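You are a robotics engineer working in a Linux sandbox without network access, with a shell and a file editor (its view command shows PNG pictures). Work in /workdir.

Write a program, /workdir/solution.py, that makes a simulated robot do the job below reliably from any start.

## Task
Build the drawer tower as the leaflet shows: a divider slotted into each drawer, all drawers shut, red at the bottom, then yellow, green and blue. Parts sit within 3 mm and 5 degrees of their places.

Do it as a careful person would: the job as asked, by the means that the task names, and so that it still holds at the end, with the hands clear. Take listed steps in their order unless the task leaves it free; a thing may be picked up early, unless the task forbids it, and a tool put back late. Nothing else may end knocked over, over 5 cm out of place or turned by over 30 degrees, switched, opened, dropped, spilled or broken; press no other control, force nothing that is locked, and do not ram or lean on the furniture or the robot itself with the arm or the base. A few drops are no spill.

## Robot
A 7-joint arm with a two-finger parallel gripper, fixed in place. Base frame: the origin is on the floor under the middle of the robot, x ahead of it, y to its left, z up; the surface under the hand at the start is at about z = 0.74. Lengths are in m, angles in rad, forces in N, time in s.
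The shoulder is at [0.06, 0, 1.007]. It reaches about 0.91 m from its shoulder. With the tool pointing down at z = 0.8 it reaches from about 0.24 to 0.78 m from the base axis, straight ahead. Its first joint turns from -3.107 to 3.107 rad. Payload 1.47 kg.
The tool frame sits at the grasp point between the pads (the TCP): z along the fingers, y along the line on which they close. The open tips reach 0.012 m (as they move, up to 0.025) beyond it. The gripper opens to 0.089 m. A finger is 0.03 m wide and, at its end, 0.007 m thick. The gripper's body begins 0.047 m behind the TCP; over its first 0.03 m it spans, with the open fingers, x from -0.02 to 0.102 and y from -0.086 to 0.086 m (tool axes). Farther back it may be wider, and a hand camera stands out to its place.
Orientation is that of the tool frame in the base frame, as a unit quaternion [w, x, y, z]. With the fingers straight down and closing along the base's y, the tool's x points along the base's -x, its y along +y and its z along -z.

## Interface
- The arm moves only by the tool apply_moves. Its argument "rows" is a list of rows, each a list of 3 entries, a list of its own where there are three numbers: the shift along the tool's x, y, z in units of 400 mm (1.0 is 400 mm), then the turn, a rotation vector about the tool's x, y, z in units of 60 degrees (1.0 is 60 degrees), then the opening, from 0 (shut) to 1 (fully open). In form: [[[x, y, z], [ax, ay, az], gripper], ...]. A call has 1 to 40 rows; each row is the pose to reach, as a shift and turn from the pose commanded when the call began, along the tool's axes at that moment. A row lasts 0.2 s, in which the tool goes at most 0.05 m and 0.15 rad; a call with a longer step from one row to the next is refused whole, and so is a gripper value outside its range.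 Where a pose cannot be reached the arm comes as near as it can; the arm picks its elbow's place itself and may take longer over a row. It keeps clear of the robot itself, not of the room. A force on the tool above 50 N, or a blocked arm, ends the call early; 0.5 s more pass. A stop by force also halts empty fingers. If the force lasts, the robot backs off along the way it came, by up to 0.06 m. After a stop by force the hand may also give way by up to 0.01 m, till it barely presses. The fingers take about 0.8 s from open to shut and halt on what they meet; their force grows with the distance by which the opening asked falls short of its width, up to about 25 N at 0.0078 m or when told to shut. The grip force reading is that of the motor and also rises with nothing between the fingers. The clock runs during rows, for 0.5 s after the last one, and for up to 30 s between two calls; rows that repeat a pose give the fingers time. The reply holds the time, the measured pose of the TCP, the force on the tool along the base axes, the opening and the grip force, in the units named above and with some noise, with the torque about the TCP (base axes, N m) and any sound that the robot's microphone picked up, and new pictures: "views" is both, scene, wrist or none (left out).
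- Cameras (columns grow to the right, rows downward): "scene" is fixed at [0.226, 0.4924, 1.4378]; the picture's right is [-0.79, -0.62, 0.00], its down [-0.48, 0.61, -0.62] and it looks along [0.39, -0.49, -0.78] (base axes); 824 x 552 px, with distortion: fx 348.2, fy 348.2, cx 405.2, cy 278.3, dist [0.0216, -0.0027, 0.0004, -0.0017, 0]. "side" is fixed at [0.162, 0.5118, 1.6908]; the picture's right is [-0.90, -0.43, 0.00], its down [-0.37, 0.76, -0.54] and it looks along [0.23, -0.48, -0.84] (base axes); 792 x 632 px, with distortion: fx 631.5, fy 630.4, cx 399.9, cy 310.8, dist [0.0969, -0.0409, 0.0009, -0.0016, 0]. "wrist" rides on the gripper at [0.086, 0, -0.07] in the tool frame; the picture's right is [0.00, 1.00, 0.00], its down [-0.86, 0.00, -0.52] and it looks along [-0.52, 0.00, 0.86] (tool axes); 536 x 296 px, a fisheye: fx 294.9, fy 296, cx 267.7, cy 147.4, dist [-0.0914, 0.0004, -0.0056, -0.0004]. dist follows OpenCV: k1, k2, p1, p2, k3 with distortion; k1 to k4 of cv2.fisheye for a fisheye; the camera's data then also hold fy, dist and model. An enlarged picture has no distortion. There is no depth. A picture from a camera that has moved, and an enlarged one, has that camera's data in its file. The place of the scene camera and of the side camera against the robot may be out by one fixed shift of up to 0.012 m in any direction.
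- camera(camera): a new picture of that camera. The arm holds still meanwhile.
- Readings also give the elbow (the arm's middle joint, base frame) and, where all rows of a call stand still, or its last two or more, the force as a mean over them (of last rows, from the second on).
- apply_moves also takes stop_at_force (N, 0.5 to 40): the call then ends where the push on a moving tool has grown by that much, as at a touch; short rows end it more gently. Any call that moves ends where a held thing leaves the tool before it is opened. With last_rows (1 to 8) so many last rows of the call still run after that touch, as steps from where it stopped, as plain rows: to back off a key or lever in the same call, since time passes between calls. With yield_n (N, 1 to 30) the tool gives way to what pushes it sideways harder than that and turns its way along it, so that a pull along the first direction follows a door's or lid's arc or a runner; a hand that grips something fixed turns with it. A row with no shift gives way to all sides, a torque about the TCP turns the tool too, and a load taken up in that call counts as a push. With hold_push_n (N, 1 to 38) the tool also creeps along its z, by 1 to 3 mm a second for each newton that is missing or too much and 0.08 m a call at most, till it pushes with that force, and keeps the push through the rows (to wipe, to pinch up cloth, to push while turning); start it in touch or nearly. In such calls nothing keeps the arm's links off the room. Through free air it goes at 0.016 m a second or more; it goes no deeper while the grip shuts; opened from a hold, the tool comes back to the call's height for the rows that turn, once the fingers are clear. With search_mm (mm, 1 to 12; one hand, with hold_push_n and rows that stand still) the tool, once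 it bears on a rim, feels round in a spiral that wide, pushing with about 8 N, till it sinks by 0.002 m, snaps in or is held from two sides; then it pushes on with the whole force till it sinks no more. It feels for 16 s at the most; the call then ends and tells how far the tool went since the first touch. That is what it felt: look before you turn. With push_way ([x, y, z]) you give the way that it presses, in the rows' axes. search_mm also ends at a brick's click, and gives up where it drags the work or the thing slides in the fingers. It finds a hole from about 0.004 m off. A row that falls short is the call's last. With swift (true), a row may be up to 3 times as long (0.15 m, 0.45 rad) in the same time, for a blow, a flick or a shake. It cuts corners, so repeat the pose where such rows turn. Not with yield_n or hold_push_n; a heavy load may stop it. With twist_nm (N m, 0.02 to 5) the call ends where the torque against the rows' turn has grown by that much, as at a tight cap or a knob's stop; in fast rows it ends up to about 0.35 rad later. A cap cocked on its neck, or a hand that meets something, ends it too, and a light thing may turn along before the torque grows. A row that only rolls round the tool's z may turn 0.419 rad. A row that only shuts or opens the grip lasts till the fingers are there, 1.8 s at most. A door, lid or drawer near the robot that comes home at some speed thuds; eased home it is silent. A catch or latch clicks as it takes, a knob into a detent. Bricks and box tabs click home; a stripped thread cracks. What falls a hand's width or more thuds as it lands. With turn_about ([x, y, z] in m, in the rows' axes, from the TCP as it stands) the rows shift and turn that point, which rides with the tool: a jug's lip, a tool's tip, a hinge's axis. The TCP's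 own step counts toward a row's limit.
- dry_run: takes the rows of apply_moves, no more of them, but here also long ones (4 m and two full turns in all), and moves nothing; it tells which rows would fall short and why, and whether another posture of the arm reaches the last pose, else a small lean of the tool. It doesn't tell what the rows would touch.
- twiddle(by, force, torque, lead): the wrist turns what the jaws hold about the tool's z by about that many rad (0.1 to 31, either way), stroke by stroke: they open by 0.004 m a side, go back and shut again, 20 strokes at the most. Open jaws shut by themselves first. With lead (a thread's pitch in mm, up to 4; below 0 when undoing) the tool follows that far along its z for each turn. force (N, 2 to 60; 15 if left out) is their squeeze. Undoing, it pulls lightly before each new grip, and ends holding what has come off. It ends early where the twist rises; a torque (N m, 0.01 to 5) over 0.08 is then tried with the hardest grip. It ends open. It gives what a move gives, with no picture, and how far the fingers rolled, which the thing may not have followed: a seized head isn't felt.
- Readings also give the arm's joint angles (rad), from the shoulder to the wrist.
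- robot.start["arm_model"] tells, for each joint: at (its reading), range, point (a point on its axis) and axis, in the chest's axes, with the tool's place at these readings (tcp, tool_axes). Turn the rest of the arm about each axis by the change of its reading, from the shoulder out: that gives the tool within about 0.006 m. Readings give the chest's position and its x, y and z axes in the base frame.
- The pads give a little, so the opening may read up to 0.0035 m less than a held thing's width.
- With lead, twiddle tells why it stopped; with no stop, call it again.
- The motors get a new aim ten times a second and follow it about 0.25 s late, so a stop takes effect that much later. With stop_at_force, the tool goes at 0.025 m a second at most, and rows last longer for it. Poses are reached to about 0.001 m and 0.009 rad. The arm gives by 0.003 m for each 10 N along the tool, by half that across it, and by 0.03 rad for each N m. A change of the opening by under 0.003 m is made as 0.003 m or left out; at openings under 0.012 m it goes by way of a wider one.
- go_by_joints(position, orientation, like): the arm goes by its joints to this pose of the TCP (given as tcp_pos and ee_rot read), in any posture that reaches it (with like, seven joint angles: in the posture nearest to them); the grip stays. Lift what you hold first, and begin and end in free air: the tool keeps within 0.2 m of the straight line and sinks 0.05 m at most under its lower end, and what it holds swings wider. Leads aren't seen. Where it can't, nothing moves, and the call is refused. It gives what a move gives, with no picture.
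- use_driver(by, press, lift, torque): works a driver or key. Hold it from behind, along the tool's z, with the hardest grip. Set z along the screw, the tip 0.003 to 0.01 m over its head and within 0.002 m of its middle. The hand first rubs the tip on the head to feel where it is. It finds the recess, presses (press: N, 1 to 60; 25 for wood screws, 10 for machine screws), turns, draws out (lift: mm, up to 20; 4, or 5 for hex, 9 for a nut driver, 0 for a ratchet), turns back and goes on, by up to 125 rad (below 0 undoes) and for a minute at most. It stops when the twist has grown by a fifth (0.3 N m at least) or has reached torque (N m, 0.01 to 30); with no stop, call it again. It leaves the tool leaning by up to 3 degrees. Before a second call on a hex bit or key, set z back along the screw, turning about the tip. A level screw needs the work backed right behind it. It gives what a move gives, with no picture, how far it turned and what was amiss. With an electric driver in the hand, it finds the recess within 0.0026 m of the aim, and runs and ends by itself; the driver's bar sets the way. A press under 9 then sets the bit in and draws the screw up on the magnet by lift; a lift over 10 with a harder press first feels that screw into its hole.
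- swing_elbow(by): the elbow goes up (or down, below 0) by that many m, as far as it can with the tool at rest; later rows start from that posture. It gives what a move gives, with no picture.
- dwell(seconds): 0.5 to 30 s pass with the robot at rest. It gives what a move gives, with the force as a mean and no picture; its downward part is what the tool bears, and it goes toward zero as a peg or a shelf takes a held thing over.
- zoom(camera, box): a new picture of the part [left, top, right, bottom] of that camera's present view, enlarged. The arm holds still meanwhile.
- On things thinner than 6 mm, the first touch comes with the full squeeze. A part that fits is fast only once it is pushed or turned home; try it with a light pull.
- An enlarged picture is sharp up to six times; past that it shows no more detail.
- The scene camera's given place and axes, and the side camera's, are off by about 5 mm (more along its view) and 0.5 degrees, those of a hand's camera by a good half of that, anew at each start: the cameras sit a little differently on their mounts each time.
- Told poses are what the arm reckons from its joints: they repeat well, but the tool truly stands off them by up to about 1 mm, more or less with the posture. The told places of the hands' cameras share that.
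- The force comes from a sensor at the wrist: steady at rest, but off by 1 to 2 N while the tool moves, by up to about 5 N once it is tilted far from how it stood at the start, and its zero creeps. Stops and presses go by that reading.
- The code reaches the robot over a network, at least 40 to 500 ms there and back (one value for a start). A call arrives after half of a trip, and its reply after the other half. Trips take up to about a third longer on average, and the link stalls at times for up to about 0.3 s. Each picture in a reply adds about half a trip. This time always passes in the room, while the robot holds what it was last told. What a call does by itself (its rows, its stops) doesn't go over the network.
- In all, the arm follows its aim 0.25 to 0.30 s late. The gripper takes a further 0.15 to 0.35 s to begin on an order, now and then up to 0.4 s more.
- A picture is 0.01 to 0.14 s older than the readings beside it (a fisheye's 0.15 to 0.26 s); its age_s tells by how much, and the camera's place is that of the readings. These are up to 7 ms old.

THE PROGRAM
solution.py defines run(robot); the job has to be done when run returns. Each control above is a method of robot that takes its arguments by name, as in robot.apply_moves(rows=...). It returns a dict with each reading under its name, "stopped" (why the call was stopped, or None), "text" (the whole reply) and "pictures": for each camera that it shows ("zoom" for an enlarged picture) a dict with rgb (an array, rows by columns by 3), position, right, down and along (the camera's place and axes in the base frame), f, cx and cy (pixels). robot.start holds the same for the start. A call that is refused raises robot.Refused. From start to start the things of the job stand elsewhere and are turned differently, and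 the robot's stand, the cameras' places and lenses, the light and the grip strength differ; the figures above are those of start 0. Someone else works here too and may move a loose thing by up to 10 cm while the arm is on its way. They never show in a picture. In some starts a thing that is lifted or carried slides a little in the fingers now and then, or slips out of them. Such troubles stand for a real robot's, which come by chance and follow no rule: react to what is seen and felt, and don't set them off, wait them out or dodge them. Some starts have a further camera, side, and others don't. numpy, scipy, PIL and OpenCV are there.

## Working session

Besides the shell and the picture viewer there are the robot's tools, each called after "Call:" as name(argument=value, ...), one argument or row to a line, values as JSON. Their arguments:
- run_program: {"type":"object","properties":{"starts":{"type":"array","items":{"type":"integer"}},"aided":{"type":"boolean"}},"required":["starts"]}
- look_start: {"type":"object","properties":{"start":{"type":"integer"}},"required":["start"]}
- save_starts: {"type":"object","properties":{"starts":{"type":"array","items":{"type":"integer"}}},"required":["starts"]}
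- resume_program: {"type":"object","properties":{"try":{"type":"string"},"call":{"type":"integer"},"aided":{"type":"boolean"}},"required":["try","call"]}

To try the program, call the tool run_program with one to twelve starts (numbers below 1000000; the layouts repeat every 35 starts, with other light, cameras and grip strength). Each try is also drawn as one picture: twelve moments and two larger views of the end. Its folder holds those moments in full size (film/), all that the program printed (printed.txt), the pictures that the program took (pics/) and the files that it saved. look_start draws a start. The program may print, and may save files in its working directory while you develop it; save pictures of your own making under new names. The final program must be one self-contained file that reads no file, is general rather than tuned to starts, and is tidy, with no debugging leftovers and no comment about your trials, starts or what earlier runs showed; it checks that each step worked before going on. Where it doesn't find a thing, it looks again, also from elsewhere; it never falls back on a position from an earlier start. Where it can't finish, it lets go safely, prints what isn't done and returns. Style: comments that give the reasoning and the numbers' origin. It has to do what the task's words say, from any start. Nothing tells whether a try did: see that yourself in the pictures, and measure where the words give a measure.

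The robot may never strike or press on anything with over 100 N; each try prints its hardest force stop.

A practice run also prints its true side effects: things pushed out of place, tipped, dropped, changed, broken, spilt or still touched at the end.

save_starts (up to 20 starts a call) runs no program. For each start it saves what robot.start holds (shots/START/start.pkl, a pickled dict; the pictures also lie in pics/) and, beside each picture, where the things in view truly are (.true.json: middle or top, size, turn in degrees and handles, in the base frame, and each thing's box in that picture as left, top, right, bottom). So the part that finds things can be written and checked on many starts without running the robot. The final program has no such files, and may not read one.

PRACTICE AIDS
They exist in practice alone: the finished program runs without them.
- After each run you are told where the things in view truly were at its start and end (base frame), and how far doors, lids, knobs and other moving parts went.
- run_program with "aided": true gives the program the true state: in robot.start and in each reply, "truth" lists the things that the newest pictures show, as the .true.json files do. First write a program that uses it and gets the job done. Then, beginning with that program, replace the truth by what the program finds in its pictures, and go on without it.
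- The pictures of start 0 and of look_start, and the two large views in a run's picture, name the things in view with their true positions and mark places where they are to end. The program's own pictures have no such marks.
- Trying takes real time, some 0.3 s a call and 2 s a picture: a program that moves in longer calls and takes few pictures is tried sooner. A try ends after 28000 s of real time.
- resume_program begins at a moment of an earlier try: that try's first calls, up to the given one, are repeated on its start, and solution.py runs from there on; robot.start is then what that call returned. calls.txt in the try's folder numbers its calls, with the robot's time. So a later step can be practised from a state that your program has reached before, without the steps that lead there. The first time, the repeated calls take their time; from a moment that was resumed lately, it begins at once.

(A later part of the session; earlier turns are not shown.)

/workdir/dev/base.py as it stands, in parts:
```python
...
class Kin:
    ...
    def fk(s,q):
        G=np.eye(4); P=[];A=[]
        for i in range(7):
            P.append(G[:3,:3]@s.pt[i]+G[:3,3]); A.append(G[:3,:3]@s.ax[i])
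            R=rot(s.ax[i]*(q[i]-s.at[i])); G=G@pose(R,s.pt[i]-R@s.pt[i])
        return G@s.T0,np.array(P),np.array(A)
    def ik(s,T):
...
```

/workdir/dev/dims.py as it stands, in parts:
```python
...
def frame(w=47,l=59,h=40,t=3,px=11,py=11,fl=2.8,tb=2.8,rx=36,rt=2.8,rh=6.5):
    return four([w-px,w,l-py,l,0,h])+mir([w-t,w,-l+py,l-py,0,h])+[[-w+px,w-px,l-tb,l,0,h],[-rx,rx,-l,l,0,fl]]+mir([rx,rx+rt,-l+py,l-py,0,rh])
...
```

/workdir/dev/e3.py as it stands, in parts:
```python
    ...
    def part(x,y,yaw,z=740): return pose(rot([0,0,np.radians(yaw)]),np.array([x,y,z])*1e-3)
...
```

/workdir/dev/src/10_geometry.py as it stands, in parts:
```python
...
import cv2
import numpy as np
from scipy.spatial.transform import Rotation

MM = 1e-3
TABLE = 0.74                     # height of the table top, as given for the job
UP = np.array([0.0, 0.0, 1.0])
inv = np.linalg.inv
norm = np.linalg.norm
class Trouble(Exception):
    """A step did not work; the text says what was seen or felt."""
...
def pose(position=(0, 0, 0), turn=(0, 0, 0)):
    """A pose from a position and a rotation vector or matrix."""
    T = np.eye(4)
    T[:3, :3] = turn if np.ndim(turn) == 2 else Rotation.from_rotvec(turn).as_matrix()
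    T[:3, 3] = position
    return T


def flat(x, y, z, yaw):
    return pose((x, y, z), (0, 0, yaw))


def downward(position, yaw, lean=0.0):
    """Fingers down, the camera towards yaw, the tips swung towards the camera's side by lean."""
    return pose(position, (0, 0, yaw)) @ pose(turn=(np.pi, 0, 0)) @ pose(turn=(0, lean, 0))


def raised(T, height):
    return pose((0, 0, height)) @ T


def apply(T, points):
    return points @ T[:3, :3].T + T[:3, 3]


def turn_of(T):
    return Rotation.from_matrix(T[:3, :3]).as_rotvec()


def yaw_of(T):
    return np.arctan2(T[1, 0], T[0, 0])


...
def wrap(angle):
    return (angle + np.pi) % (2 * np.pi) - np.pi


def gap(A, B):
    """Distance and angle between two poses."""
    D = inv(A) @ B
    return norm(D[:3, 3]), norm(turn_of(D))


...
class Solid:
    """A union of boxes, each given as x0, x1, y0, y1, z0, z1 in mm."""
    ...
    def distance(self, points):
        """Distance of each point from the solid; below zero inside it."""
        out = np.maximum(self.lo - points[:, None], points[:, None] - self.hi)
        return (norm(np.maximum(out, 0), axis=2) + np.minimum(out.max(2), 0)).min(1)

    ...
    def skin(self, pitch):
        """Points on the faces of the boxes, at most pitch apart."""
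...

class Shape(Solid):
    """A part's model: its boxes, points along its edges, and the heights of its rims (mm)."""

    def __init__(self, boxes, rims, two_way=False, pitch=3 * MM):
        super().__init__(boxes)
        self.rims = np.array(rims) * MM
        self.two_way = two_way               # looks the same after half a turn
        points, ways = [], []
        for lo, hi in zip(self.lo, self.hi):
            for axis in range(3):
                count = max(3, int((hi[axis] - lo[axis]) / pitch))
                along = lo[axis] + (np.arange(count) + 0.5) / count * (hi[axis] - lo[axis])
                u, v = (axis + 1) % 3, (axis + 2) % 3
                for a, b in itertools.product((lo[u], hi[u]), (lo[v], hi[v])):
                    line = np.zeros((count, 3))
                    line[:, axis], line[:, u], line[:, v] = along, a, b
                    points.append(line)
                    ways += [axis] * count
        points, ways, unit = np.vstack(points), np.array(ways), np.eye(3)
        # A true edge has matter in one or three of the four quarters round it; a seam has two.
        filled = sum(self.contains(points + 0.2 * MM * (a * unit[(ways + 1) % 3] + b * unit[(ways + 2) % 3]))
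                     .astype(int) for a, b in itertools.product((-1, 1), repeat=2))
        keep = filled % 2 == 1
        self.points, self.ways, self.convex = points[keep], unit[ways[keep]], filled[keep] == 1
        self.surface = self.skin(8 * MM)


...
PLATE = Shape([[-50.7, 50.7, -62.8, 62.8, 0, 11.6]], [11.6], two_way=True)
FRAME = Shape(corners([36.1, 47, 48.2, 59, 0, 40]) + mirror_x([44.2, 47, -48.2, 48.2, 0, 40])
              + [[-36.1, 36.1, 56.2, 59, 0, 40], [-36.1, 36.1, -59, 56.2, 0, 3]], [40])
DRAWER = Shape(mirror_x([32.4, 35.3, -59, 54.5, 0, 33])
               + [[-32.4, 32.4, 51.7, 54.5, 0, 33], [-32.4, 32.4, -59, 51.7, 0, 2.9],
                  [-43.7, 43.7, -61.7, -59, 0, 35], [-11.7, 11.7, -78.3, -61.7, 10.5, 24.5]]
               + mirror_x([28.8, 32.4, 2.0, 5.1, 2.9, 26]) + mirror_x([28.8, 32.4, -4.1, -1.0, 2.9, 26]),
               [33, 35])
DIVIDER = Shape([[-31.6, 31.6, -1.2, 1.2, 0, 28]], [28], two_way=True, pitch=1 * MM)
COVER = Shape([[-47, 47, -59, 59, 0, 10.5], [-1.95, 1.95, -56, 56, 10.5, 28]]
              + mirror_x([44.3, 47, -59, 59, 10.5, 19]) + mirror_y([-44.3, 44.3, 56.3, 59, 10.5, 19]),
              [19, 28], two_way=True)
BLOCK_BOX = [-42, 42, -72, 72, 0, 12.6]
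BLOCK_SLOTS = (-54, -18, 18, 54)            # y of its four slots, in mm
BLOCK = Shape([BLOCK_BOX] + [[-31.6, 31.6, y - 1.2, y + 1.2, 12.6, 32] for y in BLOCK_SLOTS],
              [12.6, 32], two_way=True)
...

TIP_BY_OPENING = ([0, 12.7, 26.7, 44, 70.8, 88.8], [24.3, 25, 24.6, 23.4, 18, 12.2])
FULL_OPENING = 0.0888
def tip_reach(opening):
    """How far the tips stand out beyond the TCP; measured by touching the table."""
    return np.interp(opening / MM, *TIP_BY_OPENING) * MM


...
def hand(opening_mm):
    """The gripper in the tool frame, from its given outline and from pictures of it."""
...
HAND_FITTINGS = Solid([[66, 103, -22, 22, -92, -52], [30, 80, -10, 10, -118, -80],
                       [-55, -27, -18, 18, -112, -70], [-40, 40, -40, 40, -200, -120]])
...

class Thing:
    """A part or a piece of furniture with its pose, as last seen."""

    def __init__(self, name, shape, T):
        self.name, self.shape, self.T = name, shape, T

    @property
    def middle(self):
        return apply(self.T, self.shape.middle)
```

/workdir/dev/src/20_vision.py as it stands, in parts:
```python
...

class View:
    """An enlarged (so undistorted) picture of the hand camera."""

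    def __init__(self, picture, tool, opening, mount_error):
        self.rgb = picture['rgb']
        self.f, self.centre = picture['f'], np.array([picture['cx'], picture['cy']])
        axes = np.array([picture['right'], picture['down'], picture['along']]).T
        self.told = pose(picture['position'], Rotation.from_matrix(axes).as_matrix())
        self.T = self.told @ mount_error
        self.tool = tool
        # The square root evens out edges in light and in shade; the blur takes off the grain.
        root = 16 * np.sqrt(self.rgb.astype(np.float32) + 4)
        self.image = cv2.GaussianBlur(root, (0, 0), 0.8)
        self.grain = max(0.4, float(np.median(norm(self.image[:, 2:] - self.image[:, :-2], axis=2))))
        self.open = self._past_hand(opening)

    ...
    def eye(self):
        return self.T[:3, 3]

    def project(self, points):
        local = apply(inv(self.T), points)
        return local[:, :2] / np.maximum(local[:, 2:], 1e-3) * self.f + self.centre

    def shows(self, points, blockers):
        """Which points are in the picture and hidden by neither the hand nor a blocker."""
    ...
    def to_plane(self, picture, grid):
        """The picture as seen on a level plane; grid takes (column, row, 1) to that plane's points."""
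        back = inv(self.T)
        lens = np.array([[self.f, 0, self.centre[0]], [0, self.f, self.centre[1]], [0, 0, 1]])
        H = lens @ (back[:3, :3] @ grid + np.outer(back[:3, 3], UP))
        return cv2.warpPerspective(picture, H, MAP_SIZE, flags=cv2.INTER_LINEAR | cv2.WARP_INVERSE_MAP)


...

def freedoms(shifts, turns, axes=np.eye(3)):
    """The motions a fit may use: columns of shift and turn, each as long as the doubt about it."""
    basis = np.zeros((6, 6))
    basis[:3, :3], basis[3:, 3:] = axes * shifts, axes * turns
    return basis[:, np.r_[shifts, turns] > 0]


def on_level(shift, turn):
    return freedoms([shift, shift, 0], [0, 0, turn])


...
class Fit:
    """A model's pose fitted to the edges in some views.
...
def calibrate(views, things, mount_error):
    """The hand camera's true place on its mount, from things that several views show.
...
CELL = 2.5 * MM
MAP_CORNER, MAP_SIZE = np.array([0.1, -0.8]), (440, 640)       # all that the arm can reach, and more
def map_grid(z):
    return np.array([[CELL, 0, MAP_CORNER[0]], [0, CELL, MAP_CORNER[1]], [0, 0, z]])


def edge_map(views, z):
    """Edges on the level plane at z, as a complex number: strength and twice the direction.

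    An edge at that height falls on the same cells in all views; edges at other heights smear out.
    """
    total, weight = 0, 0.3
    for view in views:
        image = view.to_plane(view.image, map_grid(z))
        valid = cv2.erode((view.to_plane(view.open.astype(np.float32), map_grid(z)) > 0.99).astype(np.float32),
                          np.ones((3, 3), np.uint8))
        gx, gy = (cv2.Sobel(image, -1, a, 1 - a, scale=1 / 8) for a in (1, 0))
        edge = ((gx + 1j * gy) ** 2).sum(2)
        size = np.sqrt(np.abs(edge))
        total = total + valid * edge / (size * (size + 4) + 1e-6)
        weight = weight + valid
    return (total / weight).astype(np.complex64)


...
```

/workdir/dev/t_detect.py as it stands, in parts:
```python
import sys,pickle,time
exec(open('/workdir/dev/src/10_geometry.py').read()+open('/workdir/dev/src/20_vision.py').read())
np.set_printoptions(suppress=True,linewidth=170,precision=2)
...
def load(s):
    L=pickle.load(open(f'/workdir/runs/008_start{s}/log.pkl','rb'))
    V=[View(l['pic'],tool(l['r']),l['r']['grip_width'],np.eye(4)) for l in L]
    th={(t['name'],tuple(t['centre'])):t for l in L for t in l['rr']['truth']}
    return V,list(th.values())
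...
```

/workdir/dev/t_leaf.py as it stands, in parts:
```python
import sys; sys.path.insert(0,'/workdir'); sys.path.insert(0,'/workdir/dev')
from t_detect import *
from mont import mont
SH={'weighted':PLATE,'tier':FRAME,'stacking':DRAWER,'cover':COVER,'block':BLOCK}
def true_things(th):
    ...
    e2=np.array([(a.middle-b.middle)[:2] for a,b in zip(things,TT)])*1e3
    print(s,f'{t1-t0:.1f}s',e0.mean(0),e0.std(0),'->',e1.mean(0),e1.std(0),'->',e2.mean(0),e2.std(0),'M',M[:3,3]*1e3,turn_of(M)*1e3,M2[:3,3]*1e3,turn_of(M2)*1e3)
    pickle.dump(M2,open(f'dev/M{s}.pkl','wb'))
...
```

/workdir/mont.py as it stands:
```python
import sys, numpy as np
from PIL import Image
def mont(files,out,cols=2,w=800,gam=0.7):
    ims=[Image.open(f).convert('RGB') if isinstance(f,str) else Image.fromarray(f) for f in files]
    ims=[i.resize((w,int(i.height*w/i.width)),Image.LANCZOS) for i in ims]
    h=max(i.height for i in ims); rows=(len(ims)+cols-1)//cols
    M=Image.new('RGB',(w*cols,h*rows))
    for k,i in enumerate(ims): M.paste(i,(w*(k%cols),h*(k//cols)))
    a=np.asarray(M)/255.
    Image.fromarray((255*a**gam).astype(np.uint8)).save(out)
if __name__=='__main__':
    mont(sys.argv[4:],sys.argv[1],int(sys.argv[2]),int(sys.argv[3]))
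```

```bash
cd /workdir && python3 - <<'E'
s=open('dev/src/10_geometry.py').read()
s=s.replace("import numpy as np\nfrom scipy.spatial","import numpy as np\nfrom scipy import fft\nfrom scipy.spatial")
s=s.replace('''class Shape(Solid):
    """A part's model: its boxes, points along its edges, and the heights of its rims (mm)."""

    def __init__(self, boxes, rims, two_way=False, pitch=3 * MM):
        super().__init__(boxes)
''','''class Shape(Solid):
    """A part's model: its boxes, points along its edges, and the heights of its rims (mm)."""

    def __init__(self, boxes, rims, two_way=False, pitch=3 * MM):
        super().__init__(boxes)
''')
s=s.replace("               [33, 35])","               [34])")
a=s.index("BLOCK_BOX ="); b=s.index("TIP_BY_OPENING")
s=s[:a]+'''BLOCK_SLOTS = (-54, -18, 18, 54)            # y of the slots in the dividers' block
# The leaflet is an A3 sheet, taken as its four ruled rows; its easel is all the room behind it.
LEAFLET = Shape([[-210, 210, 0, 0.5, a + 0.5, b - 0.5] for a, b in ((0, 97), (97, 183), (183, 270), (270, 299))],
                [0, 97, 183, 270, 299], pitch=6 * MM)
EASEL = Solid([[-210, 210, 0, 160, -5, 300]])
LEAFLET_LEAN = pose((0, 0, 5 * MM), (-np.radians(30), 0, 0))


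@lru_cache(None)
def block_with(slots):
    """The block with dividers in these slots."""
    return Shape([[-42, 42, -72, 72, 0, 12.6]] + [[-31.6, 31.6, y - 1.2, y + 1.2, 12.6, 32] for y in slots],
                 [12.6, 32] if slots else [12.6], two_way=set(slots) == {-y for y in slots})


'''+s[b:]
open('dev/src/10_geometry.py','w').write(s)

s=open('dev/src/20_vision.py').read()
s=s.replace('''def freedoms(shifts, turns, axes=np.eye(3)):
    """The motions a fit may use: columns of shift and turn, each as long as the doubt about it."""
    basis = np.zeros((6, 6))
    basis[:3, :3], basis[3:, 3:] = axes * shifts, axes * turns
''','''def freedoms(shifts, turns, axes=np.eye(3), lever=np.zeros(3)):
    """The motions a fit may use: columns of shift and turn, each as long as the doubt about it.

    The turns go round a pivot, from which lever leads to the middle of the part.
    """
    basis = np.zeros((6, 6))
    basis[:3, :3], basis[3:, 3:] = axes * shifts, axes * turns
    basis[:3, 3:] = np.cross(basis[3:, 3:].T, lever).T
''')
a=s.index("def edge_map(")
s=s[:a]+'''def edge_spectrum(views, z):
    """The Fourier transform of the edges on the level plane at z.

    An edge is a complex number: its strength, and twice its direction. Edges at that height fall
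    on the same cells in all views, while those at other heights smear out.
    """
    total, weight = 0, 0.3
    for view in views:
        image = view.to_plane(view.image, map_grid(z))
        valid = cv2.erode((view.to_plane(view.open.astype(np.float32), map_grid(z)) > 0.99).astype(np.float32),
                          np.ones((3, 3), np.uint8))
        gx, gy = (cv2.Sobel(image, -1, a, 1 - a, scale=1 / 8) for a in (1, 0))
        real, imag = (gx * gx - gy * gy).sum(2), 2 * (gx * gy).sum(2)
        size = np.hypot(real, imag) ** 0.5
        total = total + np.dstack([real, imag]) * (valid / (size * (size + 4) + 1e-6))[..., None]
        weight = weight + valid
    edges = cv2.GaussianBlur(total / weight[..., None], (0, 0), 0.7)
    return fft.fft2(edges[..., 0] + 1j * edges[..., 1])


def rim_places(views, shape, count, allowed, stance=np.eye(4), yaws=None):
    """The poses on the table at which a shape's level rims match the edge maps best."""
    points, ways = apply(stance, shape.points), shape.ways @ stance[:3, :3].T
    levels = []
    for rim in shape.rims:
        on = (np.abs(shape.points[:, 2] - rim) < 1.1 * MM) & (np.abs(ways[:, 2]) < 0.01) & shape.convex
        levels.append((points[on] @ [1, 1j, 0], ways[on] @ [1, 1j, 0],
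                       edge_spectrum(views, TABLE + points[on, 2].mean())))
    if yaws is None:
        yaws = np.radians(np.arange(0, 180 if shape.two_way else 360, 5))
    best, best_yaw = np.zeros(MAP_SIZE[::-1]), np.zeros(MAP_SIZE[::-1])
    for yaw in yaws:
        turn, product = np.exp(1j * yaw), 0
        for spots, directions, spectrum in levels:
            cells, kernel = spots * turn / CELL, np.zeros(MAP_SIZE[::-1], np.complex64)
            np.add.at(kernel, (np.rint(cells.imag).astype(int), np.rint(cells.real).astype(int)),
                      -(directions * turn) ** 2)
            product = product + spectrum * fft.fft2(kernel).conj()
        score = fft.ifft2(product).real * allowed
        best_yaw[score > best] = yaw
        best = np.maximum(best, score)
    places = []
    while len(places) < count and best.max() > 0:
        row, column = np.unravel_index(best.argmax(), best.shape)
        places.append(flat(*(map_grid(TABLE) @ [column, row, 1]), best_yaw[row, column]) @ stance)
        cv2.circle(best, (int(column), int(row)), int(0.03 / CELL), 0, -1)
    return places


def free_cells(things):
    """The cells of the map where the middle of a part could lie, given what stands there."""
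    rows, columns = np.indices(MAP_SIZE[::-1]).reshape(2, -1)
    points = np.c_[columns, rows, np.ones(len(rows))] @ map_grid(TABLE + 5 * MM).T
    free = norm(points[:, :2], axis=1) < 1.1
    for thing in things:
        near = free & (norm(points - thing.middle, axis=1) < thing.shape.radius + 0.02)
        free[near] = thing.shape.distance(apply(inv(thing.T), points[near])) > 0.02
    return free.reshape(MAP_SIZE[::-1])


def find_leaflet(views):
    """The leaflet faces the robot; its ruled lines tell it from the table's edges."""
    places = rim_places(views, LEAFLET, 6, free_cells([]), LEAFLET_LEAN, np.radians(np.arange(-135, -45, 2)))
    fits = [Fit(LEAFLET, T, views, freedoms([0.04, 0.006, 0], [0, 0, 0.03], flat(0, 0, 0, yaw_of(T))[:3, :3]))
            for T in places]
    best = max(fits, key=lambda fit: fit.match * min(fit.seen, 1))
    if best.match < 0.2:
        raise Trouble('the leaflet is not to be seen, so the arm cannot keep clear of it')
    return Thing('leaflet', EASEL, best.T)


# The parts' colours in the hand camera. Only their hues are compared, as the light differs.
COLOURS = {'plate': (89, 86, 74), 'frame': (113, 104, 81), 'cover': (126, 117, 91), 'block': (89, 67, 43),
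           'red drawer': (104, 32, 21), 'yellow drawer': (120, 94, 18),
           'green drawer': (36, 69, 28), 'blue drawer': (42, 52, 72)}


def hue(colour):
    return np.log(colour) - np.log(colour).mean()


def colour_of(shape, T, views, blockers=()):
    """The median colour of a part's visible faces."""
    points = apply(T, shape.surface)
    samples = [np.zeros((0, 3))]
    for view in views:
        seen = view.shows(points, [Thing('', shape, T), *blockers])
        u, v = np.round(view.project(points[seen])).astype(int).T
        samples.append(view.rgb[v, u])
    samples = np.vstack(samples)
    return np.median(samples, axis=0) + 4 if len(samples) else np.ones(3)


def overlap(a, b):
    """Whether two things would take up the same piece of table."""
    if norm(a.middle - b.middle) > a.shape.radius + b.shape.radius:
        return False
    local = apply(inv(a.T) @ b.T, b.shape.surface) - a.shape.middle
    return (np.abs(local[:, :2]) < a.shape.size[:2] / 2 - 0.012).all(1).any()


def either_way(shape, T, views, basis, blockers):
    """The better fit of a part and of the same part turned by half a turn, which looks much alike."""
    turned = T @ pose((0, -4.5 * MM if shape is DRAWER else 0, 0), (0, 0, np.pi))
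    return max((Fit(shape, U, views, basis, blockers) for U in ([T] if shape.two_way else [T, turned])),
               key=lambda fit: fit.match)


def find_parts(views, wanted, fixed):
    """Those of the wanted parts, given as (name, shape), that the views show upright on the table."""
    allowed, candidates = free_cells(fixed), []
    for shape in dict.fromkeys(shape for _, shape in wanted):
        names = [name for name, its in wanted if its is shape]
        # The plate's plain outline also fits the frames and the cover, so it needs more tries.
        for T in rim_places(views, shape, len(names) + (7 if shape is PLATE else 3), allowed):
            fit = either_way(shape, T, views, on_level(6 * MM, 0.07), fixed)
            seen = hue(colour_of(shape, fit.T, views, fixed))
            for name in set(names):
                worth = fit.match * min(1, 2 * fit.seen) - 0.25 * norm(seen - hue(COLOURS[name]))
                candidates.append((worth, Thing(name, shape, fit.T)))
    found, missing = [], [name for name, _ in wanted]
    for worth, thing in sorted(candidates, key=lambda c: (c[1].shape is PLATE, -c[0])):
        if worth > 0.2 and thing.name in missing and not any(overlap(thing, other) for other in found):
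            thing.worth = worth
            found.append(thing)
            missing.remove(thing.name)
    find_parts.rest = [(w,t) for w,t in candidates if not any(overlap(t,o) for o in found)]
    return found
'''
open('dev/src/20_vision.py','w').write(s)
s=open('dev/t_leaf.py').read().replace("'block':BLOCK}","'block':block_with(BLOCK_SLOTS)}")
open('dev/t_leaf.py','w').write(s)
E
cat > dev/t_find.py <<'E'
import sys; sys.path.insert(0,'/workdir'); sys.path.insert(0,'/workdir/dev')
from t_leaf import *
W=[('plate',PLATE),('cover',COVER),('block',block_with(BLOCK_SLOTS))]+[('frame',FRAME)]*4+[(c+' drawer',DRAWER) for c in('red','yellow','green','blue')]
def rep(F,TT):
    o=[]
    for f in F:
        t=min(TT,key=lambda t:norm(t.middle-f.middle)); d=norm(t.middle-f.middle)*1e3; e=np.degrees(wrap(yaw_of(f.T)-yaw_of(t.T))); e=(e+90)%180-90 if f.shape.two_way else e
        ok=t.shape is f.shape and d<10 and abs(e)<4 and f.name.split()[0] in t.name
        o.append(f"{f.name[:3]} {f.worth:.2f}"+('' if ok else f'(BAD {t.name} {d:.0f} {e:.0f})'))
    return f'{len(F)} '+' '.join(o)+'  rest %.2f'%max([w for w,t in find_parts.rest]+[0])
for s in map(int,sys.argv[1:]):
    V,th=load(s); TT=true_things(th); t0=time.time()
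    L=find_leaflet(V[:6]); t1=time.time()
    l=[t for t in th if 'leaf' in t['name']]
    print('==',s,'leaflet',(apply(L.T@inv(LEAFLET_LEAN),np.array([0,.0965,0]))[:2]-l[0]['centre'][:2])*1e3 if l else L.T[:2,3],f'{t1-t0:.1f}s')
    S=[V[i] for i in (0,1,2,4,5,6,7)]
    F=find_parts(S,W,[L]); print(rep(F,TT),f'{time.time()-t1:.1f}s')
    calibrate(S,F,np.eye(4)); F=find_parts(S,W,[L]); print(rep(F,TT))
E
export OMP_NUM_THREADS=1 OPENBLAS_NUM_THREADS=1; (python3 dev/t_find.py 1 2 4 5 8 > /tmp/a.txt 2>&1 &  python3 dev/t_find.py 12 13 16 17 19 > /tmp/b.txt 2>&1; wait); cat /tmp/a.txt /tmp/b.txt
```

```text
== 1 leaflet [-1.22  0.43] 3.3s
11 cov 0.47 fra 0.44(BAD tier frame 5 -180) fra 0.36 fra 0.34 fra 0.33 blu 0.32 yel 0.28 red 0.27 gre 0.26 blo 0.26 pla 0.30  rest 0.06 6.4s
11 cov 0.70 blu 0.57 yel 0.56 gre 0.56 fra 0.55 fra 0.54 fra 0.52 fra 0.52 red 0.50 blo 0.48 pla 0.48  rest 0.00
== 2 leaflet [ 0.84 -0.14] 2.6s
11 cov 0.57 fra 0.45 blo 0.45 fra 0.44 fra 0.41 fra 0.39(BAD tier frame 6 180) red 0.38 yel 0.35 gre 0.33 blu 0.33 pla 0.37  rest 0.00 6.2s
11 cov 0.65 fra 0.64 yel 0.61 fra 0.58 fra 0.56 fra 0.56 red 0.50 blo 0.48 gre 0.45 blu 0.45 pla 0.50  rest 0.00
== 4 leaflet [0.9  0.19] 3.0s
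11 cov 0.74 fra 0.71 red 0.60 fra 0.57 fra 0.54 gre 0.49 yel 0.48 fra 0.48 blo 0.46 blu 0.43 pla 0.48  rest 0.00 8.0s
11 cov 0.76 fra 0.72 fra 0.69 fra 0.68 yel 0.66 fra 0.66 red 0.63 blo 0.58 gre 0.54 blu 0.54 pla 0.54  rest 0.00
== 5 leaflet [-2.63  0.18] 2.0s
11 cov 0.60 fra 0.45 fra 0.44 fra 0.41 fra 0.39(BAD tier frame 2 180) yel 0.38 red 0.36 blu 0.32 gre 0.32 blo 0.31 pla 0.36  rest 0.00 5.8s
11 yel 0.63 fra 0.63 cov 0.59 fra 0.55 fra 0.55 fra 0.55 blu 0.52 red 0.50 gre 0.48 blo 0.42 pla 0.51  rest 0.00
== 8 leaflet [ 0.87 -0.06] 2.3s
11 cov 0.67 blo 0.55 fra 0.53 fra 0.51 gre 0.48 fra 0.47 red 0.42 fra 0.42 blu 0.40 yel 0.30 pla 0.33  rest 0.00 6.4s
11 cov 0.72 fra 0.69 yel 0.68 fra 0.67 fra 0.63 fra 0.62 red 0.59 gre 0.58 blo 0.55 blu 0.48 pla 0.56  rest 0.00
== 12 leaflet [5.83 0.58] 2.3s
11 cov 0.66 fra 0.50 fra 0.40 fra 0.38 yel 0.35 blo 0.35 fra 0.32 blu 0.31 gre 0.29 red 0.27 pla 0.32  rest 0.00 6.4s
11 cov 0.69 yel 0.64 fra 0.59 fra 0.59 fra 0.58 gre 0.55 fra 0.55 red 0.53 blu 0.53 blo 0.52 pla 0.57  rest 0.00
== 13 leaflet [-4.08 -0.21] 2.3s
11 cov 0.63 fra 0.49 blu 0.46 blo 0.45 red 0.44 fra 0.43 fra 0.42 fra 0.38 yel 0.38 gre 0.34 pla 0.35  rest 0.00 6.8s
11 cov 0.73 fra 0.68 fra 0.67 yel 0.66 fra 0.64 fra 0.63 red 0.56 gre 0.56 blu 0.54 blo 0.53 pla 0.65  rest 0.00
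== 16 leaflet [0.26 0.54] 2.5s
11 cov 0.59 fra 0.56 blu 0.53 fra 0.50 blo 0.47 fra 0.46 gre 0.45 red 0.44 yel 0.44 fra 0.43(BAD tier frame 1 -180) pla 0.47  rest 0.00 7.0s
11 cov 0.76 yel 0.67 fra 0.66 fra 0.61 fra 0.60 blu 0.58 gre 0.58 fra 0.58 blo 0.52 red 0.50 pla 0.60  rest 0.00
== 17 leaflet [ 1.49 -3.05] 2.2s
11 cov 0.56 fra 0.49 yel 0.48 fra 0.43(BAD tier frame 1 180) gre 0.42 fra 0.40 fra 0.39 blo 0.37 blu 0.37 red 0.37 pla 0.46  rest 0.00 6.0s
11 fra 0.62 yel 0.62 cov 0.60 fra 0.59 gre 0.56 fra 0.56 red 0.55 blu 0.55 fra 0.54 blo 0.49 pla 0.59  rest 0.00
== 19 leaflet [5.51 5.71] 2.1s
11 cov 0.57 fra 0.54 fra 0.53 blo 0.51 fra 0.50 fra 0.48 yel 0.46 gre 0.40 red 0.40 blu 0.34 pla 0.44  rest 0.00 6.4s
11 cov 0.69 fra 0.63 yel 0.59 fra 0.58 fra 0.56 fra 0.55 blo 0.51 blu 0.49 red 0.46 gre 0.45 pla 0.51  rest 0.00
```

```bash
cd /workdir && cat > dev/src/30_arm.py <<'E'

# ---------------------------------------------------------------- reach, clearance and paths

# The arm's build, read from its arm_model. The wrist joint lies behind and beside the tool's axis.
SHOULDER = np.array([0.06, 0.0, 1.007])
UPPER_ARM, FOREARM, FOREARM_BEND = 0.2977, 0.3512, 0.2225
HAND_LENGTH, WRIST_OFFSET, ARM_RADIUS = 0.247, 0.076, 0.055


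class Posture:
    """How the arm stands, elbow up, with the tool at T. strain is inf where it cannot."""

    def __init__(self, T):
        axis = T[:3, 2]
        knee = T[:3, 3] - HAND_LENGTH * axis
        forearm = (knee - SHOULDER) * [1, 1, 0]
        for _ in range(5):
            side = forearm - (forearm @ axis) * axis
            side /= norm(side)
            wrist = knee - WRIST_OFFSET * side
            span = wrist - SHOULDER
            stretch, out = norm(span), span * [1, 1, 0] / norm(span[:2])
            slope = np.arcsin(span[2] / stretch) - np.arccos(np.clip(
                (stretch ** 2 + FOREARM ** 2 - UPPER_ARM ** 2) / (2 * stretch * FOREARM), -1, 1))
            forearm = out * np.cos(slope - FOREARM_BEND) + UP * np.sin(slope - FOREARM_BEND)
        elbow = wrist - FOREARM * (out * np.cos(slope) + UP * np.sin(slope))
        self.stretch = stretch
        self.bend = np.arccos(np.clip(forearm @ axis, -1, 1))             # joint 6
        self.roll = np.arctan2(-side @ T[:3, 1], side @ T[:3, 0])         # joint 7
        self.links = np.vstack([np.linspace(T[:3, 3] - 0.18 * axis, knee, 3), np.linspace(wrist, elbow, 8)])
        # Straight is a stretch of 0.649, and joint 7 ends at 3.054; a straight wrist moves wildly.
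        fine = 0.24 < stretch < 0.644 and 0.3 < self.bend < 2.2 and abs(self.roll) < 2.98
        self.strain = (max(0, stretch - 0.6) * 12 + max(0, 0.6 - self.bend) + max(0, abs(self.roll) - 2.6)
                       if fine else np.inf)


def room_for(points, margins, things):
    """The least distance of any point from any thing, less that point's margin; 0.03 at the most."""
    least = 0.03
    for thing in things:
        local = apply(inv(thing.T), points)
        near = (np.abs(local - thing.shape.middle) - thing.shape.size / 2).max(1) - margins < least
        if near.any():
            least = min(least, (thing.shape.distance(local[near]) - margins[near]).min())
    return least


def clearance(T, opening, things, load=None):
    """Room to spare round the hand, the forearm and a load (a Thing in the tool frame), at T."""
    points, margins = hand_points(int(round(opening / MM)))
    links = Posture(T).links
    points, margins = np.vstack([apply(T, points), links]), np.r_[margins, np.full(len(links), ARM_RADIUS)]
    least = min(room_for(points, margins, things), (points[:, 2] - margins).min() - TABLE)
    if load is not None:
        points = apply(T @ load.T, load.shape.surface)
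        least = min(least, room_for(points, np.zeros(len(points)), things), points[:, 2].min() - TABLE)
    return least


def polar(T):
    """A tool pose as azimuth, radius, height, and its spin, roll and lean against the outward way.

    Moving straight in these keeps a load level and joint 7 away from its end.
    """
    x, y, z = T[:3, 3] - SHOULDER * [1, 1, 0]
    azimuth = np.arctan2(y, x)
    yaw, roll, lean = Rotation.from_matrix(T[:3, :3] * [1, -1, -1]).as_euler('ZXY')
    return np.array([azimuth, np.hypot(x, y), z, wrap(yaw - azimuth), roll, -lean])


def from_polar(azimuth, radius, z, spin=0.0, roll=0.0, lean=0.0):
    turn = Rotation.from_euler('ZXY', [azimuth + spin, roll, -lean]).as_matrix() * [1, -1, -1]
    return pose((SHOULDER[0] + radius * np.cos(azimuth), radius * np.sin(azimuth), z), turn)


def polar_line(a, b, step):
    """Poses from a (left out) to b, at most step apart, and three times step in rad."""
    d = np.abs(b - a)
    count = max(norm([d[0] * max(a[1], b[1]), d[1], d[2]]), norm([abs(b[0] + b[3] - a[0] - a[3]), *d[4:]]) / 3)
    return [from_polar(*c) for c in np.linspace(a, b, int(count / step) + 2)[1:]]


def straight(A, B, step):
    """Poses on the straight line from A (left out) to B."""
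    D = inv(A) @ B
    shift, turn = D[:3, 3], turn_of(D)
    count = int(max(norm(shift), norm(turn) / 3) / step) + 1
    return [A @ pose(shift * k / count, turn * k / count) for k in range(1, count + 1)]


def routes(a, b):
    """Ways from a to b, as corners in polar terms: low ones first, so that nothing can fall far."""
    def at(c, z, radius=np.inf, **_):
        return np.r_[c[0], min(c[1], radius), z, c[3:]]

    low, high = (a, b) if a[2] <= b[2] else (b, a)
    ways = []
    for radius in (np.inf, 0.6, 0.52, 0.44):
        shrink = max(0, max(a[1], b[1]) - radius)
        for share in (1, 0.8, 0.6, 0.4, 0.2, 0):
            for lift in (0, 0.04):
                foot = at(np.r_[low[:2] + share * (high[:2] - low[:2]), high[2:]], low[2] + lift, radius)
                if low[2] + lift <= high[2]:
                    ways.append((shrink + lift + 0.1 * (1 - share),
                                 [at(low, low[2] + lift, radius), foot, at(foot, high[2])]))
        for lift in (0, 0.03, 0.06, 0.1, 0.15, 0.22):
            top = high[2] + lift
            ways.append((0.1 + shrink + lift, [at(low, top, radius), at(high, top, radius)]))
            ways.append((0.12 + shrink + lift, [at(low, top), at(low, top, radius), at(high, top, radius)]))
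    for _, corners_ in sorted(ways, key=lambda way: way[0]):
        way = [low, *corners_, high]
        yield way if low is a else way[::-1]


def find_route(A, B, opening, things, load=None):
    """Poses that take the tool from A to B within reach and clear of things, or None."""
    # Rounded corners and errors of sight ask for 15 mm, unless an end has less room than that.
    need = min(0.015, *(clearance(T, opening, things, load) - 2 * MM for T in (A, B)))

    @lru_cache(None)
    def passable(a, b):
        poses = polar_line(np.array(a), np.array(b), 0.015)[:-1] + [from_polar(*b)]
        return (all(Posture(T).strain < np.inf or min(gap(T, A)[0], gap(T, B)[0]) < 0.02 for T in poses)
                and all(clearance(T, opening, things, load) >= need for T in poses))

    for way in routes(polar(A), polar(B)):
        legs = [(a, b) for a, b in zip(way, way[1:]) if norm(a - b) > 1e-6]
        if all(passable(tuple(a), tuple(b)) for a, b in legs):
            # The arm follows 0.3 s late, so each corner is held for a row lest it be cut.
            lines = [polar_line(a, b, 0.04 if load is None else 0.03) for a, b in legs]
            return [T for line in lines for T in line + line[-1:]] + [B]
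    return None


# ---------------------------------------------------------------- the robot

class Arm:
    """The robot's controls, in terms of poses in the base frame."""

    def __init__(self, robot):
        self.robot, self.reading = robot, robot.start
        self.aim = self.tool                 # the pose last commanded, from which rows count
        self.opening = self.width
        self.lens = robot.start['pictures']['wrist']
        self.mount = inv(self.tool) @ camera_pose(self.lens)
        self.mount_error = np.eye(4)

    @property
    def tool(self):
        w, x, y, z = self.reading['ee_rot']
        return pose(self.reading['tcp_pos'], Rotation.from_quat([x, y, z, w]).as_matrix())

    @property
    def width(self):
        return self.reading['grip_width']

    def follow(self, poses, **options):
        """Goes through the poses, a row each. Tells whether it got to the end unstopped."""
        while poses:
            rows = []
            for T in poses[:40]:
                D = inv(self.aim) @ T
                if rows and norm(turn_of(D)) > 2.5:
                    break
                rows.append([(D[:3, 3] / 0.4).tolist(), (turn_of(D) / np.radians(60)).tolist(),
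                             min(1.0, self.opening / FULL_OPENING)])
            self.reading = self.robot.apply_moves(rows=rows, **options)
            self.aim, poses = poses[len(rows) - 1], poses[len(rows):]
            if self.reading['stopped']:
                self.aim = pose(self.tool[:3, 3], self.aim[:3, :3]) if gap(self.aim, self.tool)[1] < 0.012 \
                    else self.tool
                return False
        return True

    def go(self, poses):
        """A move through free air that ends at rest, ready for a picture."""
        if not self.follow(poses + poses[-1:]):
            raise Trouble('a move was stopped: ' + self.reading['stopped'])

    def line(self, T, step=0.02):
        self.go(straight(self.aim, T, step))

    def feel(self, T, force):
        """Goes slowly towards T, till a touch of that force. Tells whether it got there."""
        return self.follow(straight(self.aim, T, 0.004), stop_at_force=force)

    def settle(self, T):
        """Goes to T with care for the angle, which a drawer 130 mm long needs to 3 mrad.

        The arm ignores turns under 9 mrad and lands within about 3, so a poor landing is made
        again from 20 mrad away.
        """
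        self.line(T)
        for _ in range(4):
            error = turn_of(self.tool @ inv(T))
            if abs(error[2]) < 0.003 and norm(error) < 0.007:
                return
            self.go([T @ pose(turn=(0, 0, 0.02))] * 2 + [T])

    def grip(self, opening):
        self.opening = opening
        self.follow([self.aim] * 2)

    def unwind(self, T):
        """Goes to T by the joints, into the plain elbow-up posture that the planner assumes."""
        x, y, z, w = Rotation.from_matrix(T[:3, :3]).as_quat()
        posture = Posture(T)
        self.reading = self.robot.go_by_joints(
            position=T[:3, 3].tolist(), orientation=[w, x, y, z],
            like=[float(polar(T)[0]), 0, 0, 1.6, 0, float(posture.bend), float(posture.roll)])
        self.aim = T
        if self.reading['stopped']:
            raise Trouble('a move was stopped: ' + self.reading['stopped'])

    def look(self, points=None):
        """An enlarged picture of these points, or else of the middle 77 degrees of the view."""
        rows, cols = self.lens['rgb'].shape[:2]
        middle, half = np.array([cols, rows]) / 2, 170
        if points is not None:
            local = apply(inv(self.tool @ self.mount), points)
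            aside = norm(local[:, :2], axis=1) + 1e-9
            uv = middle + local[:, :2] * (self.lens['f'] * np.arctan2(aside, local[:, 2]) / aside)[:, None]
            low, high = uv.min(0), uv.max(0)
            middle = np.clip((low + high) / 2, 20, [cols - 20, rows - 20])
            half = np.clip(np.abs(uv - middle).max(), 40, 220)
            middle[0] = np.clip(middle[0], half, cols - half)
            half = min(max(half, np.abs(uv - middle).max()), middle[0], cols - middle[0], 220)
        tall = min(half, middle[1], rows - middle[1])
        box = np.clip(np.r_[middle - [half, tall], middle + [half, tall]], 0, [cols, rows] * 2)
        picture = self.robot.zoom(camera='wrist', box=box.tolist())['pictures']['zoom']
        return View(picture, self.tool, self.width, self.mount_error)
E
cat > dev/src/40_plan.py <<'E'

# ---------------------------------------------------------------- grips and plans

CARRY = 0.068            # a carried part's underside passes 21 mm over the pegs of a loose frame
HOVER = 0.07             # height of the fingertips over the table for the last look before a pick
FINGER = 15              # half the width of a finger, in mm


class Grip:
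    """A way to pinch a wall of a part: T is the tool's pose in the part's frame."""

    def __init__(self, spot, yaw, lean, wall, cost, final=True):
        """spot is where the tips are over the wall's middle (mm), with the camera towards yaw.

        wall holds its top, how deep the tips go, how low a corner of theirs may come, its
        thickness, and the opening that leaves room for errors of sight (all mm).
        """
        top, depth, floor, thickness, opening = wall
        self.width, self.opening, self.final = thickness * MM, opening * MM, final
        z = max(top - depth, floor + FINGER * abs(np.sin(lean)))
        ahead = (top - z) * np.tan(lean) / 2            # centres the patch that the pads press on
        tips = np.array([spot[0] + ahead * np.cos(yaw), spot[1] + ahead * np.sin(yaw), z]) * MM
        self.T = downward(tips, yaw, lean) @ pose((0, 0, -tip_reach(self.width)))
        self.cost = cost + lean ** 2 + (0.5 * lean ** 2 if lean < 0 else 0)


def knob_grip(lean, facing):
    """The knob is 17 mm long, so the fingers stay just 2 mm off the drawer's front (y = -61.7)."""
    inward = lean * facing
    z = max(7.5, 3 + FINGER * abs(np.sin(lean)))
    edge = max(FINGER * np.cos(lean), FINGER / np.cos(lean) - (35 - z) * np.tan(inward))
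    y = -63.7 - edge - (24.5 - z) * np.tan(inward) / 2
    # With the camera over the drawer, both its ends and all four posts of the frame are in view.
    return Grip((0, y), facing * np.pi / 2, lean, (24.5, 17, 3, 23.8, 38), 0 if facing > 0 else 0.6)


def pinches(spot, yaw, wall, leans, cost, final=True):
    return [Grip(spot, yaw + turn, lean, wall, cost, final) for turn in (0, np.pi) for lean in leans]


@lru_cache(None)
def grips(shape):
    """All the grips of a part. Those that are not final would not fit into the tower."""
    along, leans = np.pi / 2, (0, 0.15, 0.3, 0.45, 0.6, 0.75, 0.9)
    leans += tuple(-lean for lean in leans[1:])
    if shape is FRAME:
        wall = (40, 22, 7, 2.8, 18)
        return (pinches((45.6, 0), along, wall, leans, 0) + pinches((-45.6, 0), along, wall, leans, 0)
                + pinches((0, 57.6), 0, wall, leans, 0.1))
    if shape is DRAWER:
        wall = (33, 20, 6, 2.9, 18)
        return ([knob_grip(lean * facing, facing) for facing in (1, -1) for lean in (-0.3, -0.15, 0, 0.15, 0.3, 0.45, 0.6)]
                + [grip for x in (-33.85, 33.85) for grip in pinches((x, -31), along, wall, leans, 0, False)]
                + pinches((0, 53.1), 0, wall, leans, 0.2, False))
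    if shape is COVER:
        rim = (19, 7, 12, 2.7, 16)
        return (pinches((0, 0), along, (28, 15, 12.5, 3.9, 18), leans, 0)
                + [grip for x, y in itertools.product((-23, 23), (-57.65, 57.65))
                   for grip in pinches((x, y), 0, rim, leans, 0.5, False)])
    return pinches((0, 0), 0, (28, 14, 11, 2.4, 13), [lean for lean in leans if abs(lean) < 0.5], 0)


def hover_over(T, opening):
    """The tool raised from T till its lowest point is HOVER over the table, or 30 mm at least."""
    lowest = apply(T, hand_points(int(round(opening / MM)))[0])[:, 2].min()
    return raised(T, max(0.03, TABLE + HOVER - lowest))


def stops(part_T, grip, rise):
    """The tool's poses with the part at part_T: down, half way up, and up."""
    return [raised(part_T @ grip.T, share * rise) for share in (0, 0.5, 1)]


def strain_of(poses):
    return max(Posture(T).strain for T in poses[::len(poses) - 1])


def tightness(poses, opening, things):
    """A cost for little room round the hand at these poses; inf where there is none."""
    least = min(clearance(T, opening, things) for T in poses)
    return np.inf if least < -0.1 * MM else 0


def cheapest(options, check):
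    """The first of the (cost, option) pairs, by cost, that passes a costly check."""
    for cost, option in sorted((pair for pair in options if pair[0] < np.inf), key=lambda pair: pair[0]):
        if check(*option):
            return cost, option
    return np.inf, None


def plan_direct(shape, T, seats, rise, things):
    """The best grip for taking a part from T to one of its seats: cost, (grip, seat)."""
    options = []
    for grip in grips(shape):
        if grip.final:
            cost = grip.cost + strain_of(stops(T, grip, CARRY))
            options += [(cost + strain_of(stops(seat, grip, rise)), (grip, seat)) for seat in seats if cost < np.inf]
    return cheapest(options, lambda grip, seat: not tightness(
        stops(T, grip, CARRY) + stops(seat, grip, rise), grip.opening, things))


def parking_places(shape, ground, things):
    """Poses at which the part would stand on the table, at least 20 mm from all else."""
    low, high = ground.min(0), ground.max(0)
    for x, y in itertools.product(np.arange(low[0], high[0], 0.025), np.arange(low[1], high[1], 0.025)):
        middle = np.array([[x, y, TABLE + 5 * MM]])
        if (cv2.pointPolygonTest(ground, (x, y), False) >= 0 and 0.32 < norm(middle[0, :2] - SHOULDER[:2]) < 0.7
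                and room_for(middle, np.full(1, shape.size[:2].min() / 2), things) > 0.02):
            for yaw in np.arange(0, 2 * np.pi, np.pi / 6):
                yield flat(x, y, TABLE, yaw) @ pose(-shape.middle * [1, 1, 0])


def is_free(shape, T, things):
    return room_for(apply(T, shape.surface), np.zeros(len(shape.surface)), things) > 0.02


def plan_fetch(shape, T, seats, rise, things, ground):
    """For a part too far off, hemmed in or badly turned: a grip, and a better place on the table."""
    usable = [(grip.cost + strain_of(stops(T, grip, CARRY)), grip) for grip in grips(shape)]
    usable = [(cost, grip) for cost, grip in sorted(usable, key=lambda pair: pair[0])
              if cost < np.inf and not tightness(stops(T, grip, CARRY), grip.opening, things)][:6]
    finals = [(min(grip.cost + strain_of(stops(seat, grip, rise)) for seat in seats), grip)
              for grip in grips(shape) if grip.final]
    finals = sorted(finals, key=lambda pair: pair[0])[:3]
    options = []
    for place in parking_places(shape, ground, things):
        onward = min(cost + Posture(place @ grip.T).strain for cost, grip in finals)
        distance, angle = gap(T, place)
        if onward < np.inf:
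            options += [(cost + onward + Posture(place @ grip.T).strain + distance + 0.05 * angle, (grip, place))
                        for cost, grip in usable]

    def works(grip, place):
        poses = stops(place, grip, CARRY)
        return (is_free(shape, place, things) and strain_of(poses) < np.inf
                and not tightness(poses, grip.opening, things)
                and plan_direct(shape, place, seats, rise, things)[0] < finals[0][0] + 0.5)

    return cheapest(options, works)
E
python3 - <<'E'
s=open('/workdir/dev/src/10_geometry.py').read()
a=s.index("@lru_cache(None)\ndef hand_points"); b=s.index("class Thing")
s=s[:a]+'''@lru_cache(None)
def hand_points(opening_mm):
    """Points all over the hand, and the room each needs: little for the fingers, known best."""
    gripper = hand(opening_mm)
    fingers = Solid(gripper.boxes[:4]).skin(8 * MM)
    rest = np.vstack([Solid(gripper.boxes[4:]).skin(18 * MM), HAND_FITTINGS.skin(18 * MM)])
    return np.vstack([fingers, rest]), np.r_[np.full(len(fingers), 2 * MM), np.full(len(rest), 8 * MM)]


'''+s[b:]
open('/workdir/dev/src/10_geometry.py','w').write(s)
s=open('/workdir/dev/src/20_vision.py').read()
s=s.replace('''class View:
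''','''def camera_pose(picture):
    axes = np.array([picture['right'], picture['down'], picture['along']]).T
    return pose(picture['position'], Rotation.from_matrix(axes).as_matrix())


class View:
''').replace('''        axes = np.array([picture['right'], picture['down'], picture['along']]).T
        self.told = pose(picture['position'], Rotation.from_matrix(axes).as_matrix())
''','''        self.told = camera_pose(picture)
''')
open('/workdir/dev/src/20_vision.py','w').write(s)
E
cat > dev/lib.py <<'E'
import sys,pickle,time,glob,json
sys.path.insert(0,'/workdir'); sys.path.insert(0,'/workdir/dev')
exec(compile(''.join(open(f).read() for f in sorted(glob.glob('/workdir/dev/src/*.py'))),'/workdir/solution.py','exec'))
np.set_printoptions(suppress=True,linewidth=170,precision=2)
E
cat > dev/t_kin.py <<'E'
from lib import *
import base
st=pickle.load(open('shots/0/start.pkl','rb')); K=base.Kin(st); print(K.lim)
rng=np.random.default_rng(0)
for i in range(14):
    c=np.array([rng.uniform(-1,1),rng.uniform(.35,.8),rng.uniform(.78,1),rng.uniform(-3,3),0,rng.uniform(-.6,.6)])
    T=from_polar(*c); assert np.allclose(polar(T),c); assert np.allclose(T,downward(T[:3,3],c[0]+c[3],c[5]))
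    p=Posture(T); q=K.ik(T)
    print(c,round(p.stretch,3),round(p.bend,2),round(p.roll,2),round(p.strain,2),q, None if q is None else K.fk(q)[1][3]-p.links[-1])
print(len(hand_points(18)[0]))
E
python3 dev/t_kin.py
```

```text
[[-3.05  3.05]
 [-2.02  2.06]
 [-3.05  3.05]
 [-0.05  3.16]
 [-3.05  3.05]
 [-1.66  3.11]
 [-3.05  3.05]]
[ 0.27  0.47  0.79 -2.9   0.    0.38] 0.491 1.15 2.98 inf [ 0.31  0.52  0.    1.83 -0.08  1.15  2.98] [ 0. -0. -0.]
[0.83 0.62 0.94 0.26 0.   0.52] 0.455 0.41 -0.56 0.19 [ 0.81  0.25  0.    2.    0.35  0.41 -0.57] [ 0.  0. -0.]
[ 0.63  0.35  0.97 -2.8   0.    0.28] 0.406 1.39 2.88 0.28 [ 0.68 -0.18  0.    2.2  -0.08  1.39  2.88] [-0. -0. -0.]
[-0.65  0.74  0.9  -1.2   0.   -0.09] 0.686 1.59 1.17 inf None None
[-0.94  0.41  0.93  0.88  0.    0.14] 0.348 0.87 -1.02 0 [-0.99 -0.22  0.    2.42  0.15  0.87 -1.02] [ 0.  0. -0.]
[-0.23  0.8   1.    1.11  0.    0.18] 0.74 1.59 -1.16 inf None None
[0.38 0.53 0.81 1.33 0.   0.03] 0.45 0.73 -1.37 0 [ 0.37  0.39  0.    2.02  0.04  0.73 -1.37] [ 0.  0. -0.]
[-0.38  0.57  0.98  2.6   0.   -0.17] 0.5 1.0 -2.52 0 [-0.35  0.22  0.    1.79 -0.11  1.   -2.52] [ 0. -0. -0.]
[ 0.14  0.49  0.91 -0.97  0.   -0.13] 0.465 1.07 0.87 0 [0.1  0.2  0.   1.95 0.12 1.07 0.87] [ 0.  0. -0.]
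[ 0.78  0.45  0.92 -2.5   0.    0.4 ] 0.489 1.39 2.67 0.07 [ 0.88  0.26  0.    1.84 -0.21  1.39  2.67] [ 0. -0. -0.]
[ 0.57  0.46  0.97 -2.65  0.   -0.2 ] 0.393 0.89 2.54 0 [ 0.53 -0.16  0.    2.25  0.13  0.89  2.54] [ 0.  0. -0.]
[-0.7   0.55  0.96 -1.62  0.   -0.54] 0.518 1.25 1.19 0 [-0.9   0.34  0.    1.7   0.56  1.25  1.19] [ 0.  0. -0.]
[-0.19  0.44  0.8   0.48  0.   -0.24] 0.422 0.92 -0.35 0 [-0.15  0.31  0.    2.14 -0.13  0.92 -0.35] [ 0.  0. -0.]
[ 0.34  0.44  0.99 -0.81  0.   -0.47] 0.508 1.59 0.6 0 [0.19 0.19 0.   1.75 0.28 1.59 0.6 ] [-0.  0. -0.]
804
```

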